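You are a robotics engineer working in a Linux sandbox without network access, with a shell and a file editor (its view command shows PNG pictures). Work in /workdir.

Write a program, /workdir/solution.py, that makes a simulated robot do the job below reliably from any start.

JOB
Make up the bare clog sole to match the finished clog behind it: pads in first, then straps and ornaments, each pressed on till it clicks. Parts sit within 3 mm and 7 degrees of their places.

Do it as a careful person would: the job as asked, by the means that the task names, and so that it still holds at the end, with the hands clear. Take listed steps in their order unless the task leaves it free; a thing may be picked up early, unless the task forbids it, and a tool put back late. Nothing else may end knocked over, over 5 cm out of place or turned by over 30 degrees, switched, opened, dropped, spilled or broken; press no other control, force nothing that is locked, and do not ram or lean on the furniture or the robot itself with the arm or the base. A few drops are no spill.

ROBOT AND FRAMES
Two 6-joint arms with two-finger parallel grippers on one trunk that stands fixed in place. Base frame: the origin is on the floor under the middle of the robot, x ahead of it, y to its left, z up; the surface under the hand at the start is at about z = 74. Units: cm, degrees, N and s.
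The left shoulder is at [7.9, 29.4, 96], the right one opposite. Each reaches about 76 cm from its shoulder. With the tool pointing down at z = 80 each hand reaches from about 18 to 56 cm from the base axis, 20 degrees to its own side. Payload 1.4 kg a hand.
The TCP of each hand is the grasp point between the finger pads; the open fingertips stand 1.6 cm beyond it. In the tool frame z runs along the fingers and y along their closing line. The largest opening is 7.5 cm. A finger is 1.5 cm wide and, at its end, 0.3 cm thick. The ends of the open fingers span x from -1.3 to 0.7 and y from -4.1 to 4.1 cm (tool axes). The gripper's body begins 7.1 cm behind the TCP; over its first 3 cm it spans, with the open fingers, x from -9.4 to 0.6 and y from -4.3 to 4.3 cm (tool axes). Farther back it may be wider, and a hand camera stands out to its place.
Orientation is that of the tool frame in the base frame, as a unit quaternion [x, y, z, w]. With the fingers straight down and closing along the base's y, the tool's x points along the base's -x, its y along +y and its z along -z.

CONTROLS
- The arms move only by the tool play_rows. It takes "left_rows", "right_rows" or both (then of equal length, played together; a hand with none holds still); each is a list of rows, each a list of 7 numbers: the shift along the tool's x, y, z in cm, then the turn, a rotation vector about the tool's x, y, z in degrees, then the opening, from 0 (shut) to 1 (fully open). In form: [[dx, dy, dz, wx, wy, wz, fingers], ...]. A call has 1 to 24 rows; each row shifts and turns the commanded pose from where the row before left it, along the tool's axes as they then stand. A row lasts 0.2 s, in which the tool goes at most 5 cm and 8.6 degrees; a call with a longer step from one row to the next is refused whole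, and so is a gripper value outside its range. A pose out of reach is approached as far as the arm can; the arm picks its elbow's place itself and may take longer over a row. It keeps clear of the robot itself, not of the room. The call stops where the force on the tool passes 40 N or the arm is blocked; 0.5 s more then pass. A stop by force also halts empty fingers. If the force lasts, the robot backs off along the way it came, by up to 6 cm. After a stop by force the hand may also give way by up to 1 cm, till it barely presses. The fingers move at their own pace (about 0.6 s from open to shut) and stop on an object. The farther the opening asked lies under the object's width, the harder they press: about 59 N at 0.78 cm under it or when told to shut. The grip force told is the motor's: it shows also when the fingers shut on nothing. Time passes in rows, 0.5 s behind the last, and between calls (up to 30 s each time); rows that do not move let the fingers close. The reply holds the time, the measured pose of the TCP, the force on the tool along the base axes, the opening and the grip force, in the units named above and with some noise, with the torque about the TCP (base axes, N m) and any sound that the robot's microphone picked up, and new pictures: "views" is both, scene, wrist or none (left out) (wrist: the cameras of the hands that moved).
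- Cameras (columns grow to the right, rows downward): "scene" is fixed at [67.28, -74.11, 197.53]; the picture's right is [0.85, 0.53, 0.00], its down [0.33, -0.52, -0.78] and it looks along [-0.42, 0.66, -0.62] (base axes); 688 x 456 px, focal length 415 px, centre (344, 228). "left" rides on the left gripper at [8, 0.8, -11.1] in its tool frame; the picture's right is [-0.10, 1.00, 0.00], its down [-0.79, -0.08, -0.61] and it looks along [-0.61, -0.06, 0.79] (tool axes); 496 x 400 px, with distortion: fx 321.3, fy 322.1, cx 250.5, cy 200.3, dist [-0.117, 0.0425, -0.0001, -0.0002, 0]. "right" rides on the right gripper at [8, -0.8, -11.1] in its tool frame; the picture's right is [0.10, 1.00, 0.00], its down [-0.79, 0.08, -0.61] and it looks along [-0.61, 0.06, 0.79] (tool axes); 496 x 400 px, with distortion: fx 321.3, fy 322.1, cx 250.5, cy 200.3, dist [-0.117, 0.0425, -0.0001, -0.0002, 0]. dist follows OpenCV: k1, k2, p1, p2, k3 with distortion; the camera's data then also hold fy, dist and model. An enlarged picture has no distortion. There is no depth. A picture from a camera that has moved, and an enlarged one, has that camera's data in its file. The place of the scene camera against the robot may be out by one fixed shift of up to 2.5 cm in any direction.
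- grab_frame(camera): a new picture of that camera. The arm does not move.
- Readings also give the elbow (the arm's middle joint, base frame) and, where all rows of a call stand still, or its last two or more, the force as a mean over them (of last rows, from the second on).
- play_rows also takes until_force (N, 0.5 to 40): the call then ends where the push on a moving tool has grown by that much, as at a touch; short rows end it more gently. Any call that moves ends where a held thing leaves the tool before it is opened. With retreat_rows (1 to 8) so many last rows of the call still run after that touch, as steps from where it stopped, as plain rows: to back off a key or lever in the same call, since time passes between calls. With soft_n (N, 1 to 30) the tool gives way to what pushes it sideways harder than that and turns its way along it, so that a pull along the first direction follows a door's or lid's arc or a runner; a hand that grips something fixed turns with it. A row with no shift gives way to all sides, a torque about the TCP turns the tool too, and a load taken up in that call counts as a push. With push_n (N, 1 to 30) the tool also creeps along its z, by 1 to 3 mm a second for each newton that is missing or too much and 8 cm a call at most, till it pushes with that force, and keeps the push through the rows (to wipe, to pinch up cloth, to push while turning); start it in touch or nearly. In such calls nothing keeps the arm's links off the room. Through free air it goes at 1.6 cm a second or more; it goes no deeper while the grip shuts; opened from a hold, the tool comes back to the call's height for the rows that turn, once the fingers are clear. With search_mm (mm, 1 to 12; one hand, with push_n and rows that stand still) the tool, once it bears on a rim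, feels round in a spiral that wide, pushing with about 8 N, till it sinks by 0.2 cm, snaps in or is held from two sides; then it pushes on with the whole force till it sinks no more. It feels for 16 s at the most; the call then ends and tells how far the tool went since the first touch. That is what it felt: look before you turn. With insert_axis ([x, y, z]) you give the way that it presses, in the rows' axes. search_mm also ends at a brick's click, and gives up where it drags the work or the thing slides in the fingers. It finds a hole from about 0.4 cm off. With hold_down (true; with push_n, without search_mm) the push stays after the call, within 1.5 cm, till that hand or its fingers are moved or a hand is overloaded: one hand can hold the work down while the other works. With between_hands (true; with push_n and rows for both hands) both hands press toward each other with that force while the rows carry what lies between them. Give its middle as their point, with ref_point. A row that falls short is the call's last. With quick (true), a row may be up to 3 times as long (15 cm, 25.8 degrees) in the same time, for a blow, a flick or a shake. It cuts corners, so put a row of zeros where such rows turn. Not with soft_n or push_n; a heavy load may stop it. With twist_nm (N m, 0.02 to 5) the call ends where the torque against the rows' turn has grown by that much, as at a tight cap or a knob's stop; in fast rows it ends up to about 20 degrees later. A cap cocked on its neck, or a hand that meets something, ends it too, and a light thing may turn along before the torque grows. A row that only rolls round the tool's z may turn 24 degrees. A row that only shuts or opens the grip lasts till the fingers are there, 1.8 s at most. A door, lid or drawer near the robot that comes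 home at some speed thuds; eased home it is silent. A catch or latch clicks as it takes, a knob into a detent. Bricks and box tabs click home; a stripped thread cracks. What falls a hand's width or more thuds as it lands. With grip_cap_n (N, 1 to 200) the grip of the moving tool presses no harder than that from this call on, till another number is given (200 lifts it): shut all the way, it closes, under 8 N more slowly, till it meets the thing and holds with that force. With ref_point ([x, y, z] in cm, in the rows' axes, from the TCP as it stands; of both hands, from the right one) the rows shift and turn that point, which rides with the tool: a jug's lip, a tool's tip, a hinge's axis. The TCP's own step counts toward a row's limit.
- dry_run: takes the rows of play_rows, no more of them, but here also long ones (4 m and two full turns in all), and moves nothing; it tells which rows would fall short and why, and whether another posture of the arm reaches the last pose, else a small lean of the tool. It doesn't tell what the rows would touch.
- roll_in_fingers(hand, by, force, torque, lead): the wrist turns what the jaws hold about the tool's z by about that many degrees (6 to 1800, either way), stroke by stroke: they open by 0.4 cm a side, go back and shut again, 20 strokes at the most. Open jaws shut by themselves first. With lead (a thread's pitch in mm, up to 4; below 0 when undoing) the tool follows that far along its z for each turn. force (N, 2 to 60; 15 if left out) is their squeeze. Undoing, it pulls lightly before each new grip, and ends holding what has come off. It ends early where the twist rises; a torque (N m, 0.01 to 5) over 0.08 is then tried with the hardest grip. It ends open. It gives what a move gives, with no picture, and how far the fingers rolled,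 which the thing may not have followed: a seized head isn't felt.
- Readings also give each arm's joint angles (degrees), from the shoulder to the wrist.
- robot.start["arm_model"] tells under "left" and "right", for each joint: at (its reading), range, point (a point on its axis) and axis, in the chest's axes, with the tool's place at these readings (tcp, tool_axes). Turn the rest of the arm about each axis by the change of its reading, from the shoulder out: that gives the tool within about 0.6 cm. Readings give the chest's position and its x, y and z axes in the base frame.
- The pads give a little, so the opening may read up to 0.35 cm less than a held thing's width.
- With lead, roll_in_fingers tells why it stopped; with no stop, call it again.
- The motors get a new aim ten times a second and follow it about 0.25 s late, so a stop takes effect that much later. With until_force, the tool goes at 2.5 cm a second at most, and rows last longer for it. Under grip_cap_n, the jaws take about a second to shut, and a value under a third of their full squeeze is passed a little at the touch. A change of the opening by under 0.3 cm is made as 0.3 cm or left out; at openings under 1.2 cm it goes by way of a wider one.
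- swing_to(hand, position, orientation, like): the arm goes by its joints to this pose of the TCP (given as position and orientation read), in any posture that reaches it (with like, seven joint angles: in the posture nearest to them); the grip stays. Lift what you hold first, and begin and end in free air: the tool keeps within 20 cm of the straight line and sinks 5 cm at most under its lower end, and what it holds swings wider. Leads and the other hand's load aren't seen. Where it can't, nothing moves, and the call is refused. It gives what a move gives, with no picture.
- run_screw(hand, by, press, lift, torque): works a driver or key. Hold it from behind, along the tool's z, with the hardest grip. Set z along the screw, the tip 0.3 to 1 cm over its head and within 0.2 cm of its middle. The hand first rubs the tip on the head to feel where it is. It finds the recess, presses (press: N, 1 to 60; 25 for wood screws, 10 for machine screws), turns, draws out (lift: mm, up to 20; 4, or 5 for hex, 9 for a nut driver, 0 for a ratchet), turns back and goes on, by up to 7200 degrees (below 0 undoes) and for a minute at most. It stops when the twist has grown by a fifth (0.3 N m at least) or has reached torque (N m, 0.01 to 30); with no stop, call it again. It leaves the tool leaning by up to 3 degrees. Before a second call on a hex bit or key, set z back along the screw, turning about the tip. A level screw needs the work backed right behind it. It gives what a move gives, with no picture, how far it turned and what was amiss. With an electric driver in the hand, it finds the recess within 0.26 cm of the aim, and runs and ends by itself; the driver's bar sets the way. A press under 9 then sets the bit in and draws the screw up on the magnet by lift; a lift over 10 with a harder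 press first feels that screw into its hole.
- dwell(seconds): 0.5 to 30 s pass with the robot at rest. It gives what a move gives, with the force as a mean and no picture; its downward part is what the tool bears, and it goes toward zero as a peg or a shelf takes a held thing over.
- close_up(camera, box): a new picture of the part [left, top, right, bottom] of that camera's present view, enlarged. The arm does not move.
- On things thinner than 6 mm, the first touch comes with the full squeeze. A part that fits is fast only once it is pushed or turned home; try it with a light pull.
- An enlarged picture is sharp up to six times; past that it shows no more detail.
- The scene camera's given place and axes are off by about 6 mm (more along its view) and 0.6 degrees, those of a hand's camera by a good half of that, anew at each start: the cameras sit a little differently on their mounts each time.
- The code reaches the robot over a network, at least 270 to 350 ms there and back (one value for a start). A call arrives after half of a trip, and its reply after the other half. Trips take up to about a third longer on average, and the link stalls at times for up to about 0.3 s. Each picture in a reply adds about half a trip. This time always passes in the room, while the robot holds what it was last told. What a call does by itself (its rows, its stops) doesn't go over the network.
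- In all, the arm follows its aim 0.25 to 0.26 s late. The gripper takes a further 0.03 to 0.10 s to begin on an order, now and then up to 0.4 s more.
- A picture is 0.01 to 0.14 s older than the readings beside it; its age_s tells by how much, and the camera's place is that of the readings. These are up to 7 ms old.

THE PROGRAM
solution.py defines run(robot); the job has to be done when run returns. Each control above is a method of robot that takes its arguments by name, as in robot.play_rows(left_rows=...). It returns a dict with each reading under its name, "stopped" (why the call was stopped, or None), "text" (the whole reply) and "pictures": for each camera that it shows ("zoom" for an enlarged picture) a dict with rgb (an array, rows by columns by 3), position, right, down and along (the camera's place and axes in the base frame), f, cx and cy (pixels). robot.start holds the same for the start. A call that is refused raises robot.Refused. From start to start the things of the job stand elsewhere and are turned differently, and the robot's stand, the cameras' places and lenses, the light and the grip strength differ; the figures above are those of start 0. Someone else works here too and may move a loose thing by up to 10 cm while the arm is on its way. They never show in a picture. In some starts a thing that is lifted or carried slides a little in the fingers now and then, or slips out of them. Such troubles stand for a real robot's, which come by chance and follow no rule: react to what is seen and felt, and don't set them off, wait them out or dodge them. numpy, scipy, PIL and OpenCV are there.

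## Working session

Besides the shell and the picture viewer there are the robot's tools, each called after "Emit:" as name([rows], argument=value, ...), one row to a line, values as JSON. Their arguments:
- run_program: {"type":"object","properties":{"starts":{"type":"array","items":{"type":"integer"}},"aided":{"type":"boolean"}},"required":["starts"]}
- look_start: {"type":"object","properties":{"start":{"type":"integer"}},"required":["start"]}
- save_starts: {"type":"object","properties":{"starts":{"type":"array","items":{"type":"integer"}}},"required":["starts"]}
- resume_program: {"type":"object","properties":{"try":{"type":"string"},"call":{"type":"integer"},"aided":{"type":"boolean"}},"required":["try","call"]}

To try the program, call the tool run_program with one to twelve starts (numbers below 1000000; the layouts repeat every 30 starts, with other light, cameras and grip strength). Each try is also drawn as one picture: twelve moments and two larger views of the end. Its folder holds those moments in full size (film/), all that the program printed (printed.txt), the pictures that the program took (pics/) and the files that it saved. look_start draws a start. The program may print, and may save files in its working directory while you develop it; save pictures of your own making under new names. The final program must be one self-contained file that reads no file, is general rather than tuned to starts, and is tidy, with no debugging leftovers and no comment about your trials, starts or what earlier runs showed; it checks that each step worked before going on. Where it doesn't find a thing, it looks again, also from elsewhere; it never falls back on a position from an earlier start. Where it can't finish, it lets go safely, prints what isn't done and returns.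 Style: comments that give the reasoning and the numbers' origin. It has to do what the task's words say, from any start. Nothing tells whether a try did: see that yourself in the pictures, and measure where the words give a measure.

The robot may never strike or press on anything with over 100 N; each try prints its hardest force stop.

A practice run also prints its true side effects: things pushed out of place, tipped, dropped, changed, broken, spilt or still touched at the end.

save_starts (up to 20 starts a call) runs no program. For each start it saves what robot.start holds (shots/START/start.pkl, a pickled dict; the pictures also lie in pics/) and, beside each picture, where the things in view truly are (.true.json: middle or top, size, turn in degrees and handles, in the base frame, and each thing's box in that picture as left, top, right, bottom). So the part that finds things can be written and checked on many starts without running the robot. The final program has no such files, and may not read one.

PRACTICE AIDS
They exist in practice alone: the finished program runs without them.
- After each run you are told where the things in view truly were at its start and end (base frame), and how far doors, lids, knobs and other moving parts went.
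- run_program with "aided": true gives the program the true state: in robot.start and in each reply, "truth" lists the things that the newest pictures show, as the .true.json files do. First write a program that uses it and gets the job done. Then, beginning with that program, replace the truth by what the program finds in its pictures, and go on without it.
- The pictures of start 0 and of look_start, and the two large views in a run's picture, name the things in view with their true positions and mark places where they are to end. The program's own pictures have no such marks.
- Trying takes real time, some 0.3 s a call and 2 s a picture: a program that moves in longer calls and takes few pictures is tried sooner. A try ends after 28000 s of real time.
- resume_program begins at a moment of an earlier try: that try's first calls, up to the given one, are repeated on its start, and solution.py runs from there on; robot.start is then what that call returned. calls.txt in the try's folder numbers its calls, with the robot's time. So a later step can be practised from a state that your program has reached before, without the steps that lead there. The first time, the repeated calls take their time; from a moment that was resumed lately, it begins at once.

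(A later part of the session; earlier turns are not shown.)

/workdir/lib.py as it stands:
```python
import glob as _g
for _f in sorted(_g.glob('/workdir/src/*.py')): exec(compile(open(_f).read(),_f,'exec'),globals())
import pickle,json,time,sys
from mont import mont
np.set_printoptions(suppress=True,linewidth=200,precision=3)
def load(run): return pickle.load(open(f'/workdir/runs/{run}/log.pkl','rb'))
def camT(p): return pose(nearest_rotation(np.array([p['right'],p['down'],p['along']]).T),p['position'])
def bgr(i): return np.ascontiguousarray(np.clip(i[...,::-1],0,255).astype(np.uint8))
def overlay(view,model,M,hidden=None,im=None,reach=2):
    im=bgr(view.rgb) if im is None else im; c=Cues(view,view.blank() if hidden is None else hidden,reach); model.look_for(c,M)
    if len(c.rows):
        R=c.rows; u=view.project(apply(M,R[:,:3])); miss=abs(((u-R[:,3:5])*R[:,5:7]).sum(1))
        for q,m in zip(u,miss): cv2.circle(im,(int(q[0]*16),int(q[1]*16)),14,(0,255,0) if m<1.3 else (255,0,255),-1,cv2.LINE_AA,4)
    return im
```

```bash
cd /workdir && cat src/b_vision.py src/c_models.py
```

```text
# ----------------------------------------------------------------------------- pictures


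class View:
    """One picture with its lens. Points are given in the camera's frame (right, down, along)."""

    def __init__(self, picture):
        self.rgb = cv2.GaussianBlur(picture["rgb"].astype(np.float32), (0, 0), 0.6)
        self.focal = np.array([picture["f"], picture.get("fy", picture["f"])])
        self.centre = np.array([picture["cx"], picture["cy"]])
        self.k1, self.k2 = picture["dist"][:2] if "dist" in picture else (0.0, 0.0)
        self.size = np.array(self.rgb.shape[1::-1])
        self.dots = None

    def project(self, points):
        flat = points[..., :2] / np.maximum(points[..., 2:], 1.0)
        r2 = np.minimum((flat ** 2).sum(-1, keepdims=True), 1.5)   # the lens model ends at the corners
        return self.centre + self.focal * flat * (1 + self.k1 * r2 + self.k2 * r2 ** 2)

    def rays(self, pixels):
        seen = flat = (np.asarray(pixels, float) - self.centre) / self.focal
        for _ in range(6):
            r2 = (flat ** 2).sum(-1, keepdims=True)
            flat = seen / (1 + self.k1 * r2 + self.k2 * r2 ** 2)
        return np.concatenate([flat, np.ones_like(flat[..., :1])], -1)

    def holds(self, pixels, margin=4):
        return ((pixels > margin) & (pixels < self.size - 1 - margin)).all(-1)

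    def blank(self):
        return np.zeros(self.rgb.shape[:2], np.uint8)

    def bright_dots(self):
        """Centres of the small pale specks in the picture: the straps' stitches."""
        if self.dots is None:
            pale = self.rgb.min(2)
            speck = cv2.morphologyEx(pale, cv2.MORPH_TOPHAT, np.ones((13, 13)))
            half = cv2.dilate(speck, np.ones((7, 7))) / 2
            _, labels, stats, _ = cv2.connectedComponentsWithStats(((speck > half) & (half > 8)).astype(np.uint8))
            weight = (speck - half + 1).ravel()
            sums = [np.bincount(labels.ravel(), weight * k)[1:]
                    for k in (*np.indices(pale.shape).reshape(2, -1)[::-1], 1)]
            sized = (stats[1:, 4] >= 3) & (stats[1:, 4] < 300)
            self.dots = (np.c_[sums[0], sums[1]] / sums[2][:, None])[sized]
        return self.dots


def sample(image, pixels):
    """Bilinear samples of an image at an array of pixels of any shape."""
    if pixels.size == 0:
        return np.zeros(pixels.shape[:-1] + image.shape[2:], image.dtype)
    grid = pixels.astype(np.float32).reshape(-1, pixels.shape[-2], 2)
    out = cv2.remap(image, grid, None, cv2.INTER_LINEAR, borderMode=cv2.BORDER_REPLICATE)
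    return out.reshape(pixels.shape[:-1] + image.shape[2:])


def likeness(colour, rgb):
    """How much pixels look like a material, 0 to 1.

    The tests use differences over the sum of the channels, which shade and exposure leave alone;
    each limit lies about midway between the material and the mat or wood that it is seen against.
    """
    r, g, b = np.moveaxis(rgb, -1, 0)
    total = r + g + b + 30
    warm, sunny = (r - g) / total, (g - b) / total
    if colour == "mat":
        margin = np.minimum(-warm - 0.035, sunny + 0.035)
    elif colour == "wood":
        margin = np.minimum(np.minimum(warm - 0.015, sunny - 0.02), (total - 230) / 1500)
    elif colour == "pad":
        margin = np.minimum(np.minimum(warm - sunny - 0.05, 0.16 + 2 * sunny - warm), (520 - total) / 1500)
    elif colour == "red":
        margin = warm - 2 * np.abs(sunny) - 0.12
    elif colour == "blue":
        margin = np.minimum(-sunny - 0.07, -warm - sunny - 0.13)
    elif colour == "yellow":
        margin = np.minimum(np.minimum(sunny - warm - 0.01, warm + 0.025), sunny - 0.035)
    elif colour == "white":
        margin = np.minimum((np.minimum(r, b) - 105) / 900, 0.075 - np.abs(warm) - np.abs(sunny))
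    elif colour == "bright":
        margin = np.minimum(warm + 0.04, (r - 60) / 900)
    else:       # the dark grey fingers
        margin = np.minimum(warm + 0.05, (330 - total) / 1500)
    return 1 / (1 + np.exp(np.clip(-50 * margin, -30, 30)))


def find_edges(view, pixels, normals, reach, colour, plain=False):
    """Where, along each outward normal, the material ends: offsets in pixels, and which were found.

    A plain edge is one where the material only has to get darker (a rim of the wooden sole).
    Colour picks the edge; its place is the peak of the plain gradient, which has no bias.
    """
    offsets = np.arange(-reach - 3, reach + 3.01, 0.5)
    line = pixels[:, None] + normals[:, None] * offsets[None, :, None]
    sideways = normals[:, None, ::-1] * (1, -1)
    strip = sum(sample(view.rgb, line + k * sideways) for k in (-1, 0, 1)) / 3
    alike, fall = likeness(colour, strip), strip[:, 4:-8] - strip[:, 8:-4]
    if plain:
        slope, trust = fall.sum(2) / 1.7, alike[:, :-12]
    else:
        slope, trust = np.linalg.norm(fall, axis=2), alike[:, :-12] * (1 - 0.6 * alike[:, 12:])
    offsets, i = offsets[6:-6], np.arange(len(pixels))
    best = np.sqrt(np.maximum(slope, 0)) * trust * np.exp(-0.5 * (offsets / reach) ** 2)
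    k = np.clip(best.argmax(1), 1, len(offsets) - 2)
    trusted = trust[i, k] > 0.25
    for _ in range(3):
        k = np.clip(k + np.sign(slope[i, k + 1] - slope[i, k - 1]).astype(int)
                    * (np.maximum(slope[i, k + 1], slope[i, k - 1]) > slope[i, k]), 1, len(offsets) - 2)
    before, peak, after = slope[i, k - 1], slope[i, k], slope[i, k + 1]
    fraction = np.clip(0.5 * (before - after) / np.minimum(before - 2 * peak + after, -1e-6), -1, 1)
    return offsets[k] + 0.5 * fraction, trusted & (peak > 6) & (peak >= before) & (peak >= after)


class Solid:
    """A closed surface through a stack of rings, for outlines and for what it hides."""

    def __init__(self, rings):
        rings = np.asarray(rings, float)
        caps = np.repeat(rings.mean(1, keepdims=True), rings.shape[1], 1)
        rings = np.concatenate([caps[:1], rings, caps[-1:]])
        self.points = rings.reshape(-1, 3)
        here = np.arange(len(self.points)).reshape(rings.shape[:2])
        beside = np.roll(here, -1, 1)
        self.faces = np.stack([here[:-1], beside[:-1], beside[1:], here[1:]], -1).reshape(-1, 4)
        corners = self.points[self.faces]
        self.middles = corners.mean(1)
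        normals = np.cross(corners[:, 2] - corners[:, 0], corners[:, 3] - corners[:, 1])
        self.normals = unit(normals) * np.sign((normals * self.middles).sum())
        face = here[:-1]
        # Each edge: its two points, then the two faces that meet in it.
        self.edges = np.concatenate([
            np.stack([here[1:-1], beside[1:-1], face[:-1], face[1:]], -1).reshape(-1, 4),
            np.stack([here[1:-2], here[2:-1], face[1:-1], np.roll(face, 1, 1)[1:-1]], -1).reshape(-1, 4)])

    @classmethod
    def prism(cls, outline, levels):
        """An outline drawn up through (height, scale) levels."""
        return cls([np.c_[outline * scale, np.full(len(outline), z)] for z, scale in levels])

    def facing(self, seen_at):
        return ((self.middles - inv(seen_at)[:3, 3]) * self.normals).sum(1) < 0

    def paint(self, view, seen_at, mask):
        pixels = np.round(view.project(apply(seen_at, self.points)) * 16).astype(np.int32)
        for corners in pixels[self.faces[self.facing(seen_at)]]:
            cv2.fillConvexPoly(mask, corners, 1, cv2.LINE_8, 4)
        return mask

    def outline(self, view, seen_at):
        """Points on the outline every 5 pixels: on the solid, in the picture, and their outward normals."""
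        facing = self.facing(seen_at)
        edges = self.edges[facing[self.edges[:, 2]] != facing[self.edges[:, 3]]]
        pixels = view.project(apply(seen_at, self.points))
        pieces = pixels[edges[:, 1]] - pixels[edges[:, 0]]
        ends = np.r_[0, np.cumsum(np.linalg.norm(pieces, axis=1))]
        at = np.arange(1, ends[-1], np.clip(ends[-1] / 60, 1, 5))
        i = np.searchsorted(ends, at) - 1
        share = ((at - ends[i]) / np.diff(ends)[i])[:, None]
        edges = edges[i]
        points = self.points[edges[:, 0]] * (1 - share) + self.points[edges[:, 1]] * share
        pixels = view.project(apply(seen_at, points))
        bulge = points + 0.01 * (self.normals[edges[:, 2]] + self.normals[edges[:, 3]])
        normals = unit(pieces[i])[:, ::-1] * (1, -1)
        normals *= np.sign(((view.project(apply(seen_at, bulge)) - pixels) * normals).sum(1))[:, None]
        return points, pixels, normals


class Cues:
    """What a picture says about a model: points on it, each seen so far off along a direction."""

    def __init__(self, view, hidden, reach):
        self.view, self.hidden, self.reach = view, hidden, reach
        self.rows, self.wanted = np.zeros((0, 8)), 0
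        self.seat = np.eye(4)    # while a seated part adds its cues to the sole's: its place there
        self.floor = -np.inf     # below this height a seated part is inside the sole

    def in_sight(self, points, pixels):
        return self.view.holds(pixels) & (sample(self.hidden, pixels) == 0) & (points[:, 2] > self.floor)

    def edges(self, points, pixels, normals, colour, plain=False, noise=1.0):
        keep = self.in_sight(points, pixels)
        if keep.any():
            points, pixels, normals = points[keep], pixels[keep], normals[keep]
            offsets, found = find_edges(self.view, pixels, normals, self.reach, colour, plain)
            self.add(points[found], (pixels + normals * offsets[:, None])[found], normals[found], noise)
            self.wanted += len(points)

    def outline(self, solid, seen_at, colour, noise=1.0):
        points, pixels, normals = solid.outline(self.view, seen_at)
        outer = sample(solid.paint(self.view, seen_at, self.view.blank()), pixels + 2.5 * normals) == 0
        self.edges(points[outer], pixels[outer], normals[outer], colour, noise=noise)

    def rim(self, points, outward, seen_at, colour, plain=True, noise=1.0):
        """An edge of a level face; `outward` lies in the face and points away from its material."""
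        pixels = self.view.project(apply(seen_at, points))
        ahead = self.view.project(apply(seen_at, points + 0.01 * np.cross(outward, (0, 0, 1)))) - pixels
        normals = unit(ahead)[:, ::-1] * (1, -1)
        beyond = self.view.project(apply(seen_at, points + 0.01 * outward)) - pixels
        self.edges(points, pixels, normals * np.sign((normals * beyond).sum(1))[:, None], colour, plain, noise)

    def dots(self, points, pixels):
        """Stitches: each takes the nearest speck, and fixes both image axes."""
        specks = self.view.bright_dots()
        keep = self.in_sight(points, pixels)
        if len(specks) and keep.any():
            gaps = np.linalg.norm(pixels[keep, None] - specks, axis=2)
            near = gaps.min(1) < self.reach
            for axis in np.eye(2):
                self.add(points[keep][near], specks[gaps.argmin(1)[near]], np.tile(axis, (near.sum(), 1)), 0.35)
            self.wanted += 2 * keep.sum()

    def add(self, points, pixels, normals, noise):
        self.rows = np.vstack([self.rows, np.c_[apply(self.seat, points), pixels, normals, np.full(len(points), noise)]])

    def misses(self, seen_at):
        """For each cue: by how many pixels the model misses it, its noise, and the miss's slopes for a step of the model."""
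        points, pixels, normals, noise = np.split(self.rows, (3, 5, 7), axis=1)
        seen = apply(seen_at, points)
        pull = normals * self.view.focal / seen[:, 2:]
        pull = np.c_[pull, -(pull * seen[:, :2]).sum(1) / seen[:, 2]] @ seen_at[:3, :3]
        return np.c_[((self.view.project(seen) - pixels) * normals).sum(1), noise, pull, np.radians(np.cross(points, pull))]


class Fit:
    """A model's pose, refined from a guess on one picture or more.

    Each sight is a view, its mask of what is hidden, and the pose in the camera's frame of the frame that
    the guess is given in. `spread` says how far the guess may be off, along and about `axes`; it keeps
    whatever the pictures can't tell near the guess. `score` is the share of the visible features that
    were found where the result puts them, and `count` their number.
    """

    def __init__(self, model, sights, guess, axes, spread, reaches, start=None):
        self.pose = guess if start is None else start
        turned = np.kron(np.eye(2), guess[:3, :3].T @ axes[:3, :3]) / spread
        stiffness = turned @ turned.T
        for reach in reaches:
            self.score, self.count = 0.0, 0
            found = [(Cues(view, hidden, reach), frame) for view, hidden, frame in sights]
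            for cues, frame in found:
                model.look_for(cues, frame @ self.pose)
            if sum(len(cues.rows) for cues, _ in found) < 10:
                return
            for _ in range(4):
                rows = np.vstack([cues.misses(frame @ self.pose) for cues, frame in found])
                miss, noise, slopes = rows[:, 0], rows[:, 1], rows[:, 2:]
                # Cauchy weights drop false edges; a wide search makes all of them less certain.
                scale = max(0.6, reach / 4)
                weight = 1 / (1 + (miss / scale) ** 2) / (noise * scale * 2) ** 2
                drift = unstep(inv(guess) @ self.pose)
                change = np.linalg.solve(slopes.T * weight @ slopes + stiffness,
                                         slopes.T @ (weight * miss) + stiffness @ drift)
                self.pose = self.pose @ step(-change)
            self.count = int((np.abs(miss) < 1.3).sum())
            self.score = self.count / sum(cues.wanted for cues, _ in found)


# ----------------------------------------------------------------------------- the clog
# All sizes were measured by fitting these same models to close-ups taken from several sides.

BENCH_Z = 74.0
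SOLE_HEIGHT, CLOG_HEIGHT = 3.4, 9.6
RISER = (28.0, 12.5, 4.0)          # the block that the finished clog stands on
PLAY = 0.05                        # between a part and the wall of its slot or recess
# The sole's frame lies in its flat top, x towards the toe.
SOLE_OUTLINE = np.array([
    (12.68, 0.26), (12.58, 1.45), (12.27, 2.17), (11.71, 2.75), (10.44, 3.56), (9.06, 4.15), (7.7, 4.47),
    (4.93, 4.84), (3.64, 4.68), (1.89, 4.31), (-1.39, 3.42), (-3.0, 3.03), (-5.34, 3.04), (-6.94, 2.97),
    (-8.53, 2.83), (-10.45, 2.31), (-11.28, 1.94), (-12.01, 1.41), (-12.33, 0.79), (-12.43, -0.1),
    (-12.34, -0.99), (-11.96, -1.68), (-11.33, -2.16), (-9.78, -2.83), (-8.74, -3.16), (-7.46, -3.36),
    (-6.17, -3.49), (-2.97, -3.65), (-0.24, -4.23), (1.63, -4.57), (3.31, -4.81), (5.0, -4.9),
    (7.54, -4.34), (8.97, -3.91), (10.58, -3.1), (11.79, -2.21), (12.24, -1.68), (12.58, -0.97)])
LYING = shift(z=1.0) @ turn(y=90)  # a strap on its side, its crown towards x


def level_rim(outline, z, gap, hole=False):
    """Points along a closed anticlockwise outline, and at each the direction away from the material."""
    points, ahead = along_line(np.vstack([outline, outline[:1]]), gap)
    outward = ahead[:, ::-1] * ((-1, 1) if hole else (1, -1))
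    return np.c_[points, np.full(len(points), z)], np.c_[outward, np.zeros(len(points))]


def faces_camera(points, outward, seen_at):
    return (unit(inv(seen_at)[:3, 3] - points) * outward).sum(1)


class Part:
    """A loose part. Its frame lies in the middle of its underside, z up."""

    rests = (np.eye(4),)              # the ways in which it can lie on a level surface
    depth = 0.0                       # how far it goes in, from the first touch to its seat
    caught = 0.0                      # once it has sunk this far, it has found the hole

    def __init__(self, name, colour, solid, seat, symmetry):
        self.name, self.colour, self.solid = name, colour, solid
        self.face = solid             # what of it always shows its colour
        self.seat = seat              # its place in the sole's frame
        self.symmetry = symmetry      # a turn about z after which it looks the same
        self.height = solid.points[:, 2].max()
        self.boxes = [(solid.points.min(0), solid.points.max(0))]
        self.pose = None              # where it is known to be, in the base frame
        self.last = None              # where it was before it went missing
        self.rim = None               # the edge of its top
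        self.handled = False          # once it has been in the fingers, it may turn up on the sole too
        self.seated = self.done = False

    def lose(self, spot):
        self.pose, self.last, self.seated, self.done = None, spot[:2], False, False

    def paint(self, view, seen_at, mask):
        return self.solid.paint(view, seen_at, mask)

    def look_for(self, cues, seen_at):
        cues.floor = self.depth + 0.1 if self.seated else -np.inf
        cues.outline(self.solid, seen_at, self.colour)


class Pad(Part):
    """An oval 0.8 thick. In the finished clog it stands 0.2 to 0.3 proud of the sole."""

    depth, caught = 0.6, 0.28

    def __init__(self, name, length, width, x, y):
        self.edge = ellipse(length / 2, width / 2)
        super().__init__(name, "pad", Solid.prism(self.edge, [(0, 1), (0.8, 1)]), shift(x, y, -self.depth), 180)
        self.length, self.width, self.rim = length, width, level_rim(self.edge, 0.8, 0.2)

    def holes(self):
        return [self.edge + PLAY * unit(self.edge) + self.seat[:2, 3]]

    def look_for(self, cues, seen_at):
        """Besides the outline, the near edge of its top, which is lighter than its side."""
        super().look_for(cues, seen_at)
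        points, outward = self.rim
        near = faces_camera(points, outward, seen_at) > 0.1
        cues.rim(points[near], outward[near], seen_at, "pad")


class Strap(Part):
    """A rigid arch, 2 wide (x) and 0.4 thick: two straight legs under a slightly squared half ellipse."""

    rests = (np.eye(4), LYING)
    width, depth, caught = 2.0, 1.0, 0.5

    def __init__(self, colour, half_span, leg, rise, x, y):
        self.half_span, self.leg, self.rise = half_span, leg, rise
        middle, outward = self.arch(np.linspace(0, 180, 25))
        middle = np.vstack([(half_span, 0), (half_span, 0.17), middle, (-half_span, 0.17), (-half_span, 0)])
        outward = np.vstack([(1, 0), (1, 0), outward, (-1, 0), (-1, 0)])
        section = np.array([(1, .155), (.955, .2), (-.955, .2), (-1, .155),
                            (-1, -.155), (-.955, -.2), (.955, -.2), (1, -.155)])
        taper = np.r_[0.5, np.ones(len(middle) - 2), 0.5]      # the feet are chamfered
        rings = [np.c_[section[:, 0], m + k * section[:, 1:] * o] for m, o, k in zip(middle, outward, taper)]
        super().__init__(colour + " strap", colour, Solid(rings), shift(x, y, -self.depth), 180)
        # The brass stud for an ornament, and its washer.
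        self.stud = Solid.prism(ellipse(0.3, 0.3, 12), [(self.height, 2), (self.height + 0.1, 1), (self.height + 0.55, 1)])
        self.boxes[0][1][2] += 0.55
        self.rim = level_rim(ellipse(0.3, 0.3), self.height + 0.55, 0.2)
        # Two rows of 25 stitches, 0.75 to either side and evenly spread over the arch's angle.
        middle, outward = self.arch(np.linspace(5, 175, 25))
        self.stitches = np.vstack([np.c_[np.full(25, side), middle + 0.22 * outward] for side in (-0.752, 0.752)])
        self.stitch_normals = np.tile(np.c_[np.zeros(25), outward], (2, 1))

    def arch(self, angles):
        """Points (y, z) on the arch's middle line, and its outward normals."""
        cos, sin, power = np.cos(np.radians(angles)), np.maximum(np.sin(np.radians(angles)), 1e-9), 0.82
        return (np.c_[self.half_span * cos, self.leg + self.rise * sin ** power],
                unit(np.c_[self.rise * power * sin ** (power - 1) * cos, self.half_span * sin]))

    def holes(self):
        corners = np.array([(1, 1), (-1, 1), (-1, -1), (1, -1)]) * (1 + PLAY, 0.2 + PLAY)
        return [corners + self.seat[:2, 3] + (0, side * self.half_span) for side in (-1, 1)]

    def paint(self, view, seen_at, mask):
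        return self.stud.paint(view, seen_at, super().paint(view, seen_at, mask))

    def look_for(self, cues, seen_at):
        others = cues.hidden
        cues.hidden = others | cv2.dilate(self.stud.paint(cues.view, seen_at, cues.view.blank()), np.ones((5, 5)))
        super().look_for(cues, seen_at)
        seen = apply(seen_at, self.stitches)
        # Stitches count once the outline has settled, if they face the camera and show as separate specks.
        if cues.reach <= 4 and cues.view.focal[0] / seen_at[2, 3] > 22:
            facing = (unit(seen) * (self.stitch_normals @ seen_at[:3, :3].T)).sum(1) < -0.3
            cues.dots(self.stitches[facing], cues.view.project(seen[facing]))
        cues.hidden = others


class Ornament(Part):
    """A button 0.8 high with a low dome on top and a socket for a strap's stud below."""

    depth, caught = 0.5, 0.25

    def __init__(self, name, colour, edge, width, symmetry):
        self.width = width
        super().__init__(name, colour, Solid.prism(edge, [(0, 1), (0.8, 1)]), None, symmetry)
        self.rim, self.dome = level_rim(edge, 0.8, 0.1), level_rim(ellipse(0.485, 0.485), 0.8, 0.2, hole=True)
        self.face, self.strap = Solid.prism(edge, [(0.75, 1), (0.8, 1)]), None

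    def look_for(self, cues, seen_at):
        """Only its flat top shows well: that is brighter than its sides and its dome."""
        points, outward = self.rim
        near = faces_camera(points, outward, seen_at) > 0
        cues.rim(points[near], outward[near], seen_at, "bright")
        cues.rim(points[~near], outward[~near], seen_at, "bright", plain=False)
        cues.rim(*self.dome, seen_at, "bright", noise=2.0)


def make_parts():
    """The pads, the straps from the lowest to the highest, and the ornaments."""
    angle = np.linspace(0, 2 * np.pi, 72, endpoint=False)
    petals = ellipse(1, 1, 72) * (1.158 + 0.34 * np.abs(np.sin(3 * angle)))[:, None]
    pads = [Pad("long pad", 6.2, 4.0, 5.343, 0.087), Pad("round pad", 5.0, 4.2, -7.885, -0.212)]
    straps = [Strap("yellow", 2.983, 1.44, 2.25, 8.746, 0.16), Strap("red", 3.995, 1.5, 3.285, 4.944, 0.0),
              Strap("blue", 3.355, 1.58, 4.41, 1.144, -0.22)]
    ornaments = [Ornament("brass ornament", "yellow", ellipse(0.855, 0.855, 32), 1.7, 30) for _ in range(2)]
    return pads, straps, ornaments + [Ornament("flower ornament", "white", petals, 2.7, 60)]


class Sole:
    """A sole with whatever is already seated on it."""

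    def __init__(self, parts):
        self.parts = parts
        self.pose = None
        self.solid = Solid.prism(SOLE_OUTLINE, [(-SOLE_HEIGHT, 1), (0, 1)])
        self.boxes = [(np.array([x0, -y, -SOLE_HEIGHT]), np.array([x1, y, 0]))
                      for x0, x1, y in ((-12.5, -1.5, 3.7), (-1.5, 10, 4.9), (10, 12.7, 3.6))]
        self.outline = level_rim(SOLE_OUTLINE, 0, 0.4)
        self.rims = {part: [np.concatenate(k) for k in zip(*(level_rim(h, 0, 0.25, True) for h in part.holes()))]
                     for part in parts if not isinstance(part, Ornament)}

    def bears(self, place):
        return cv2.pointPolygonTest(SOLE_OUTLINE.astype(np.float32), tuple((inv(self.pose) @ place)[:2, 3]), False) > 0

    def put(self, place):
        self.pose = place
        for part in self.parts:
            if part.seated:
                part.pose = place @ part.seat

    def paint(self, view, seen_at, mask):
        return self.solid.paint(view, seen_at, mask)

    def look_for(self, cues, seen_at):
        others, covered = cues.hidden, cues.view.blank()
        standing = [part for part in self.parts if part.seated and not isinstance(part, Pad)]
        # Ornaments hide straps, and a strap those that are farther from the camera.
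        for part in sorted(standing, key=lambda part: (isinstance(part, Strap),
                                                       np.linalg.norm(apply(seen_at @ part.seat, (0, 0, 3))))):
            if isinstance(part, Strap):
                cues.seat = part.seat
                part.look_for(cues, seen_at @ part.seat)
                cues.seat, cues.floor = np.eye(4), -np.inf
            cues.hidden = others | cv2.dilate(part.paint(cues.view, seen_at @ part.seat, covered), np.ones((7, 7)))
        cues.rim(*self.outline, seen_at, "wood", noise=1.5)
        for part, rim in self.rims.items():
            if not part.seated:
                cues.rim(*rim, seen_at, "wood")
        cues.hidden = others
```

```bash
cd /workdir && cat t62.py tr.py replay.py | head -80; sed -n '/^\[493 /,/^\[528 /p' runs/033_start46/log.txt | cut -c1-190; python3 t62.py 033_start46 505 520
```

```text
import pickle,sys,numpy as np
np.set_printoptions(suppress=True,linewidth=200,precision=2)
R=pickle.load(open('runs/%s/replies.pkl'%sys.argv[1],'rb'))
for i in range(int(sys.argv[2]),int(sys.argv[3])+1):
    nm,kw,d=R[i]
    side='left' if 'left_rows' in kw or kw.get('camera')=='left' else 'right'
    rows=kw.get(side+'_rows')
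    print(i,nm,d.get('time_s'),side,'rows',None if rows is None else len(rows), '' if rows is None else np.sum(rows,0)[:6], d.get(side+'_position'), d.get(side+'_joint angles'), d.get(side+'_wrist_force'))
"""python3 tr.py RUN name from to : truth series of a thing (only changes)"""
import pickle,sys
R=pickle.load(open(f'/workdir/runs/{sys.argv[1]}/replies.pkl','rb')); last=None
for i,(nm,kw,r) in enumerate(R):
    if int(sys.argv[3])<=i<=int(sys.argv[4]):
        t=[(t['centre'],t['yaw'],t['tilt']) for t in r.get('truth') or [] if sys.argv[2] in t['name']]
        if t and t!=last: print(i,t); last=t
"""python3 replay.py RUN  : run the current src offline on the recorded replies; import for DEV.fits / show()"""
exec(open('/workdir/lib.py').read())
for _f in('dev.py','hooks.py'): exec(compile(open('/workdir/'+_f).read(),_f,'exec'),globals())
class End(BaseException): pass
def dec(r): return {**r,'pictures':{k:{**p,'rgb':cv2.imdecode(p['rgb'],1)} for k,p in r['pictures'].items()}}
class Fake:
    class Refused(Exception): pass
    def __init__(s,run,upto): s.R=pickle.load(open(f'/workdir/runs/{run}/replies.pkl','rb')); s.start=dec(s.R[0][2]); s.i=0; s.upto=upto
    def __getattr__(s,name):
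        def call(**kw):
            s.i+=1
            if s.i>=len(s.R) or s.i>s.upto: raise End
            if s.R[s.i][0]!=name: print('DIVERGED at',s.i,name,s.R[s.i][0]); raise End
            return dec(s.R[s.i][2])
        return call
def replay(r,upto=1e9):
    DEV.replay=True
    try: run(Fake(r,upto))
    except End: pass
def show(calls,out='v/a.png',cols=3,scale=1,best=True):
    ims=[];labs=[]
    for n in calls:
        F=[f for f in DEV.fits if f[0]==n]
        if not F:
            ims.append(bgr(list(DEV.replies[n][2]['pictures'].values())[0]['rgb']));labs.append(n);continue
        im=bgr(F[0][2].view.rgb); by={}
        for f in F:
            k=id(f[1]) if best else id(f)
            if k not in by or f[3].count>=by[k][3].count*.9: by[k]=f
        for _,thing,shot,f,hid in by.values(): overlay(shot.view,thing,f.pose,hid,im)
        ims.append(im); labs.append('%d '%n+' '.join('%.2f'%f[3].score for f in by.values()))
    cv2.imwrite(out,mont(ims,cols,scale,labs))
if __name__=='__main__':
    calls=[int(c) for c in sys.argv[2:]]
    if calls:
        import io,contextlib
        with contextlib.redirect_stdout(io.StringIO()): replay(sys.argv[1],max(calls))
        show(calls)
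    else: replay(sys.argv[1])
[493 795s] MOVE brass ornament [ 19.13 -12.25] lean 0 right tilt 23 width 1.7 carry to [ 24. -12.] lean 0
[498 810s]   confirm brass ornament [ 18.37 -12.17  74.07] lean 0 vs truth [-0.71 -0.14  0.07] yaw 22.1/-161.0 tilt 0
[501 814s]   confirm brass ornament [ 18.41 -12.03  74.16] lean 0 vs truth [-0.65 -0.01  0.08] yaw 23.5/-161.0 tilt 0
[505 820s]   touch_down True load 5.1 
[505 820s]   felt z 74.13 seen 74.03
[511 826s]   settle True steps 6 [-0.11 -0.07 -0.08 -0.16  0.41  0.09]
[512 828s]   gripped gap 1.64 of 1.70
[515 831s]   held gap 1.64 [-0.1   0.02 -0.13  0.04  1.9  -0.  ] score 0.89 vs truth [-0.66  0.08  0.12] yaw 21.5/-161.0 tilt 1
[519 842s]    TEXT heard: thud
[519 842s]    TEXT stopped in row 5 (right hand): the held thing left the tool; the commanded pose is now the measured one
[519 842s] PRINT The brass ornament: it slipped out of the fingers.
[523 853s] find_sole [36.19  7.45 77.43] -74.5
[527 862s]   confirm brass ornament [25.31 -9.55 74.02] lean 0 vs truth [-0.26  0.05 -0.06] yaw 1.2/-39.0 tilt 0
[527 862s] MOVE brass ornament [25.34 -9.45] lean 0 left tilt 0 width 1.7 home
[531 874s]   confirm brass ornament [25.89 -9.78 74.01] lean 0 vs truth [ 0.3  -0.25  0.21] yaw 1.3/-39.0 tilt 0
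[534 878s]   confirm brass ornament [25.72 -9.72 74.32] lean 0 vs truth [ 0.14 -0.22  0.4 ] yaw 3.7/-39.0 tilt 0
[539 884s]   touch_down True load 4.1 
[539 884s]   felt z 74.33 seen 74.35
[548 894s]   settle True steps 9 [-0.1   0.14 -0.09  0.69  0.41 -0.07]
[549 896s]   gripped gap 1.64 of 1.70
[552 899s]   held gap 1.64 [-0.16  0.   -0.08  0.12 -1.61  0.04] score 0.85 vs truth [ 0.12 -0.25  0.27] yaw 1.3/-39.0 tilt 1
[556 906s]   held gap 1.64 [-0.18 -0.   -0.08  0.06 -0.61  0.04] score 0.60 vs truth [ 0.28 -0.1   0.13] yaw -14.2/-55.0 tilt 1
[556 906s]   sole [36.26  7.34 77.49] -74.5 score 0.71 vs truth [0.26 0.12 0.09] yaw -74.5/-74.0 tilt 0
[558 909s]   sole [36.23  7.38 77.51] -74.3 score 0.74 vs truth [0.23 0.16 0.11] yaw -74.3/-74.0 tilt 0
[561 912s]   held gap 1.64 [-0.17 -0.01 -0.08 -0.03 -0.6   0.04] score 0.62 vs truth [ 0.22 -0.1   0.06] yaw -14.2/-55.0 tilt 1
[561 912s]   sole [36.23  7.35 77.43] -74.3 score 0.78 vs truth [0.23 0.13 0.03] yaw -74.3/-74.0 tilt 0
[561 912s]     off [ 0.18  0.01  1.01  0.36 -0.25  0.09] load 0.5
[562 914s]     off [-0.04  0.17  0.66  0.53  0.2   0.15] load -1.1
[563 915s]     off [ 0.06 -0.01  0.58 -0.22  0.16  0.28] load -0.4
[564 916s]     off [ 0.06  0.    0.54 -0.21  0.17  0.18] load -0.3
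[565 917s]     off [ 0.05  0.01  0.35 -0.14  0.07  0.03] load 1.5
[568 919s]   held gap 1.64 [-0.17 -0.01 -0.08 -0.08 -0.71  0.06] score 0.65 vs truth [ 0.19 -0.09  0.08] yaw -14.3/-55.0 tilt 1
[568 919s]   sole [36.18  7.34 77.38] -74.3 score 0.78 vs truth [ 0.19  0.12 -0.01] yaw -74.3/-74.0 tilt 0
[568 919s]     off [ 0.09  0.01  0.36 -0.19  0.03 -0.02] load 1.5
[569 921s]     off [ 0.07 -0.04  0.32 -0.12 -0.04 -0.14] load 1.2
[570 922s]     off [ 0.05 -0.07  0.18 -0.14 -0.08 -0.19] load 0.7
[570 922s] IN brass ornament True steps 11
[574 926s]   touch_down True load 4.4 
[575 928s]    TEXT heard: snap
[576 929s] PRESS [7, 2] CLICK 
[576 929s]   let go, load 1.8 gap 1.64
[579 934s] MOVE flower ornament [ 32.41 -10.67] lean 0 left tilt 0 width 2.7 home
[583 942s]   confirm flower ornament [ 32.54 -11.09  74.26] lean 0 vs truth [ 0.27 -0.29  0.43] yaw 58.9/-91.0 tilt 0
[592 954s]   touch_down True load 4.0 
[592 954s]   felt z 74.27 seen 74.49
[598 960s]   settle True steps 6 [ 0.06 -0.11 -0.   -0.09  0.04 -0.09]
[599 962s]   gripped gap 2.64 of 2.70
[602 965s]   held gap 2.64 [-0.12 -0.01  0.    0.   -1.15  0.47] score 0.75 vs truth [ 0.09 -0.2   0.27] yaw 58.3/-91.0 tilt 1
[606 974s]   held gap 2.64 [-0.11 -0.01  0.   -0.2  -1.37  0.16] score 0.78 vs truth [ 0.32 -0.01  0.04] yaw 136.1/-14.0 tilt 0
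[606 974s]   sole [36.21  7.39 77.46] -74.5 score 0.67 vs truth [0.21 0.18 0.06] yaw -74.5/-74.0 tilt 0
[608 978s]   sole [36.16  7.4  77.51] -74.4 score 0.77 vs truth [0.16 0.19 0.11] yaw -74.4/-74.0 tilt 0
[611 981s]   held gap 2.64 [-0.11 -0.02  0.   -0.31 -1.47  0.24] score 0.54 vs truth [0.21 0.04 0.06] yaw 135.6/-14.0 tilt 0
[611 981s]   sole [36.14  7.43 77.49] -74.3 score 0.84 vs truth [0.13 0.22 0.09] yaw -74.3/-74.0 tilt 0
[611 981s]     off [ 0.08  0.02  0.95 -0.13  0.55 -0.04] load 1.0
[612 983s]     off [ 0.2   0.03  0.55 -0.1   0.   -0.04] load 0.7
[613 984s]     off [-0.07  0.01  0.47 -0.13  0.55 -0.04] load 0.1
[614 985s]     off [-0.17  0.    0.38 -0.14  0.81 -0.04] load 0.9
[615 986s]     off [-0.09  0.    0.3  -0.13  0.58 -0.06] load 0.9
[618 988s]   held gap 2.64 [-0.11 -0.02  0.   -0.37 -1.66  0.12] score 0.56 vs truth [ 0.19 -0.06 -0.01] yaw 135.8/-14.0 tilt 0
[618 988s]   sole [36.15  7.41 77.48] -74.4 score 0.79 vs truth [0.14 0.2  0.08] yaw -74.4/-74.0 tilt 0
[618 988s]     off [-0.1  -0.04  0.29 -0.28  0.81  0.13] load 1.8
[619 990s]     off [-0.09 -0.04  0.27 -0.28  0.77  0.13] load 1.1
[620 991s]     off [-0.07 -0.02  0.22  0.11  0.74  0.17] load 1.4
[620 991s] IN flower ornament True steps 11
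[622 993s]   touch_down True load 3.2 
[624 996s]    TEXT heard: snap
[625 997s] PRESS [5, 8, 1] CLICK 
[625 997s]   let go, load 1.2 gap 2.64
[628 1002s] MOVE brass ornament [19.64 -8.03] lean 0 left tilt 16 width 1.7 home
[632 1009s]   confirm brass ornament [19.74 -7.97 74.05] lean 0 vs truth [ 0.17 -0.15  0.21] yaw 17.2/-80.0 tilt 0
[635 1013s]   confirm brass ornament [19.56 -7.95 74.32] lean 0 vs truth [-0.01 -0.15  0.37] yaw 17.8/-80.0 tilt 0
[642 1022s]   touch_down True load 3.6 
[642 1022s]   felt z 74.41 seen 74.32
[649 1030s]   settle True steps 7 [-0.04  0.06  0.08  0.27  0.09  0.13]
[650 1032s]   gripped gap 1.60 of 1.70
[653 1034s]   held gap 1.60 [-0.14 -0.01  0.04  0.08 -0.04  0.  ] score 0.85 vs truth [ 0.08 -0.11  0.39] yaw 16.2/-81.0 tilt 0
[657 1043s]   held gap 1.60 [-0.16 -0.    0.04  0.1   0.37  0.01] score 0.55 vs truth [0.04 0.07 0.03] yaw -44.3/-141.0 tilt 0
[657 1043s]   sole [36.04  7.51 77.52] -74.4 score 0.84 vs truth [0.02 0.3  0.12] yaw -74.4/-74.0 tilt 0
[659 1046s]   sole [36.08  7.52 77.52] -74.5 score 0.81 vs truth [0.07 0.31 0.12] yaw -74.5/-74.0 tilt 0
[662 1049s]   held gap 1.60 [ 0.25  0.02 -0.08  0.27 -9.74 -0.18] score 0.63 vs truth [0.19 0.16 0.33] yaw -43.5/-141.0 tilt 1
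[662 1049s]   sole [36.07  7.49 77.54] -74.5 score 0.85 vs truth [0.06 0.29 0.14] yaw -74.5/-74.0 tilt 0
[662 1049s]     off [-0.05 -0.02  1.29 -8.84 -5.39  0.5 ] load 0.8
[663 1051s]     off [ 0.03 -0.03  1.05 -8.85 -5.57  0.36] load 1.2
[664 1052s]     off [-0.09 -0.07  0.57 -8.33 -4.74  0.06] load 0.3
[665 1053s]     off [-0.03 -0.07  0.52 -7.68 -4.9   0.05] load 0.8
[666 1054s]     off [ 0.03 -0.15  0.31 -7.21 -4.72 -0.36] load 0.2
[669 1057s]   held gap 1.60 [ 0.25  0.03 -0.08  0.26 -9.83 -0.19] score 0.71 vs truth [0.11 0.1  0.31] yaw -44.4/-142.0 tilt 2
[669 1057s]   sole [35.99  7.47 77.54] -74.6 score 0.80 vs truth [-0.02  0.26  0.14] yaw -74.6/-74.0 tilt 0
[669 1057s]     off [ 0.1  -0.02  0.27 -6.68 -4.92 -0.14] load 0.8
[670 1059s]     off [ 0.19 -0.02  0.24 -5.55 -4.99 -0.07] load 0.9
[670 1059s] IN brass ornament True steps 10
[673 1062s]   touch_down True load 5.0 
[676 1066s]    TEXT heard: snap
[677 1067s] PRESS [8, 9, 14, 3] CLICK 
[677 1067s]   let go, load 2.7 gap 1.52
[682 1078s]   sole [36.17  7.42 77.41] -74.3 score 0.89 vs truth [0.16 0.22 0.01] yaw -74.3/-74.0 tilt 0
[685 1084s]   sole [36.18  7.38 77.42] -74.4 score 0.85 vs truth [0.17 0.17 0.02] yaw -74.4/-74.0 tilt 0
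[686 1084s] MEASURE brass ornament [-0.01 -0.01  0.06 -0.18  1.21 -0.93] score 0.96 vs truth [0.2  0.05 0.03] yaw -74.4/-147.0 tilt 0
[688 1091s]   sole [36.23  7.39 77.5 ] -74.2 score 0.89 vs truth [0.22 0.18 0.1 ] yaw -74.2/-74.0 tilt 0
[691 1098s]   sole [36.36  7.26 77.45] -74.5 score 0.76 vs truth [0.35 0.05 0.05] yaw -74.5/-74.0 tilt 0
[692 1098s] MEASURE brass ornament [-0.04 -0.02  0.09 -0.49  2.19  0.91] score 0.99 vs truth [ 0.37 -0.09  0.12] yaw -74.5/-55.0 tilt 0
[694 1104s]   sole [36.2   7.42 77.43] -74.4 score 0.90 vs truth [0.19 0.21 0.03] yaw -74.4/-74.0 tilt 0
[697 1111s]   sole [36.25  7.35 77.38] -74.4 score 0.73 vs truth [ 0.24  0.13 -0.02] yaw -74.4/-74.0 tilt 0
[698 1111s] MEASURE flower ornament [0.   0.   0.08 0.45 0.54 0.03] score 0.96 vs truth [0.21 0.02 0.  ] yaw -104.4/-14.0 tilt 0
[699 1116s] PRINT The clog is made up.
505 play_rows 819.6 right rows 1 [-0.08  0.01  0.14 -0.04 -0.1  -0.01] [18.92, -11.57, 76.01] [34.9, 34.4, 0.0, 126.4, 35.6, 72.9, 42.1] [-1.3, -0.6, 5.1]
506 play_rows 820.7 right rows 1 [ 0.11  0.01 -0.33 -0.07 -0.05 -0.04] [18.93, -11.57, 76.04] [34.9, 34.4, 0.0, 126.4, 35.7, 72.9, 42.1] [-1.7, 0.1, 0.9]
507 play_rows 821.8 right rows 1 [ 0.14 -0.06 -0.24  0.08  0.12  0.03] [18.94, -11.6, 76.05] [34.9, 34.4, 0.0, 126.4, 35.7, 72.9, 42.1] [0.4, 0.8, 0.8]
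508 play_rows 822.8 right rows 1 [ 0.1  -0.05 -0.16  0.07  0.1   0.02] [18.82, -11.68, 76.05] [34.8, 34.3, 0.0, 126.6, 35.8, 72.9, 42.0] [0.3, 0.7, -0.6]
509 play_rows 823.9 right rows 1 [-0.11  0.17 -0.23 -0.25 -0.25 -0.1 ] [18.62, -11.84, 76.2] [34.8, 34.4, 0.0, 126.5, 36.5, 72.9, 41.9] [-0.8, -0.5, -0.1]
510 play_rows 824.9 right rows 1 [-0.13  0.14 -0.08 -0.4  -0.42 -0.11] [18.8, -11.73, 76.17] [34.8, 34.2, 0.0, 126.6, 36.1, 72.9, 41.9] [1.5, 0.8, -1.4]
511 play_rows 826.1 right rows 2 [ 0.04 -0.05  0.25  0.34  0.42  0.22] [18.79, -11.7, 76.15] [34.8, 34.2, 0.0, 126.6, 36.1, 72.8, 42.0] [-0.2, 0.7, -0.2]
512 play_rows 828.2 right rows 5 [ 0.  0.  0.  0. -0.  0.] [18.8, -11.72, 76.15] [34.8, 34.2, 0.0, 126.6, 36.1, 72.9, 41.9] [0.0, 0.4, -0.1]
513 play_rows 829.6 right rows 3 [ 0.8   0.36 -2.71 -0.18 -1.11  0.37] [19.07, -11.6, 78.72] [34.8, 29.1, 0.0, 125.9, 41.1, 73.2, 42.2] [-0.8, -0.4, -3.0]
514 play_rows 830.9 right rows 2 [ 0.  0.  0. -0. -0.  0.] [19.03, -11.59, 78.72] [34.9, 29.1, 0.0, 125.9, 41.2, 73.2, 42.2] [0.6, 0.9, -1.6]
515 close_up None right rows None  None None None
516 play_rows 834.0 right rows 7 [ 0.11 -0.27 -9.87  0.43  0.31 -0.22] [22.65, -12.39, 87.96] [30.1, 20.7, 0.0, 111.7, 65.3, 75.0, 37.3] [-0.1, -0.1, -0.9]
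517 play_rows 838.8 right rows 19 [ -3.62   1.88  -1.03  24.78  -1.34 -64.7 ] [25.31, -8.71, 87.89] [50.3, 35.5, 0.0, 88.2, 76.5, 92.2, -8.2] [-0.3, -1.4, 1.2]
518 play_rows 840.0 right rows 2 [ 0.  0.  0.  0. -0.  0.] [25.31, -8.71, 87.89] [50.3, 35.5, 0.0, 88.1, 76.5, 92.2, -8.2] [-0.8, -1.0, 0.3]
519 play_rows 841.9 right rows 7 [-0.44 -0.72 10.2  -0.14 -0.69  0.81] [24.21, -11.21, 80.06] [49.0, 38.7, 0.0, 103.0, 58.3, 92.5, -9.1] [-0.9, 1.2, 1.7]
520 play_rows 844.0 right rows 6 [ 0.02  0.68 -8.15 -0.48  0.13  0.07] [25.37, -8.81, 87.54] [50.0, 35.9, 0.0, 88.4, 76.0, 92.0, -8.2] [0.1, -0.8, -1.0]
```

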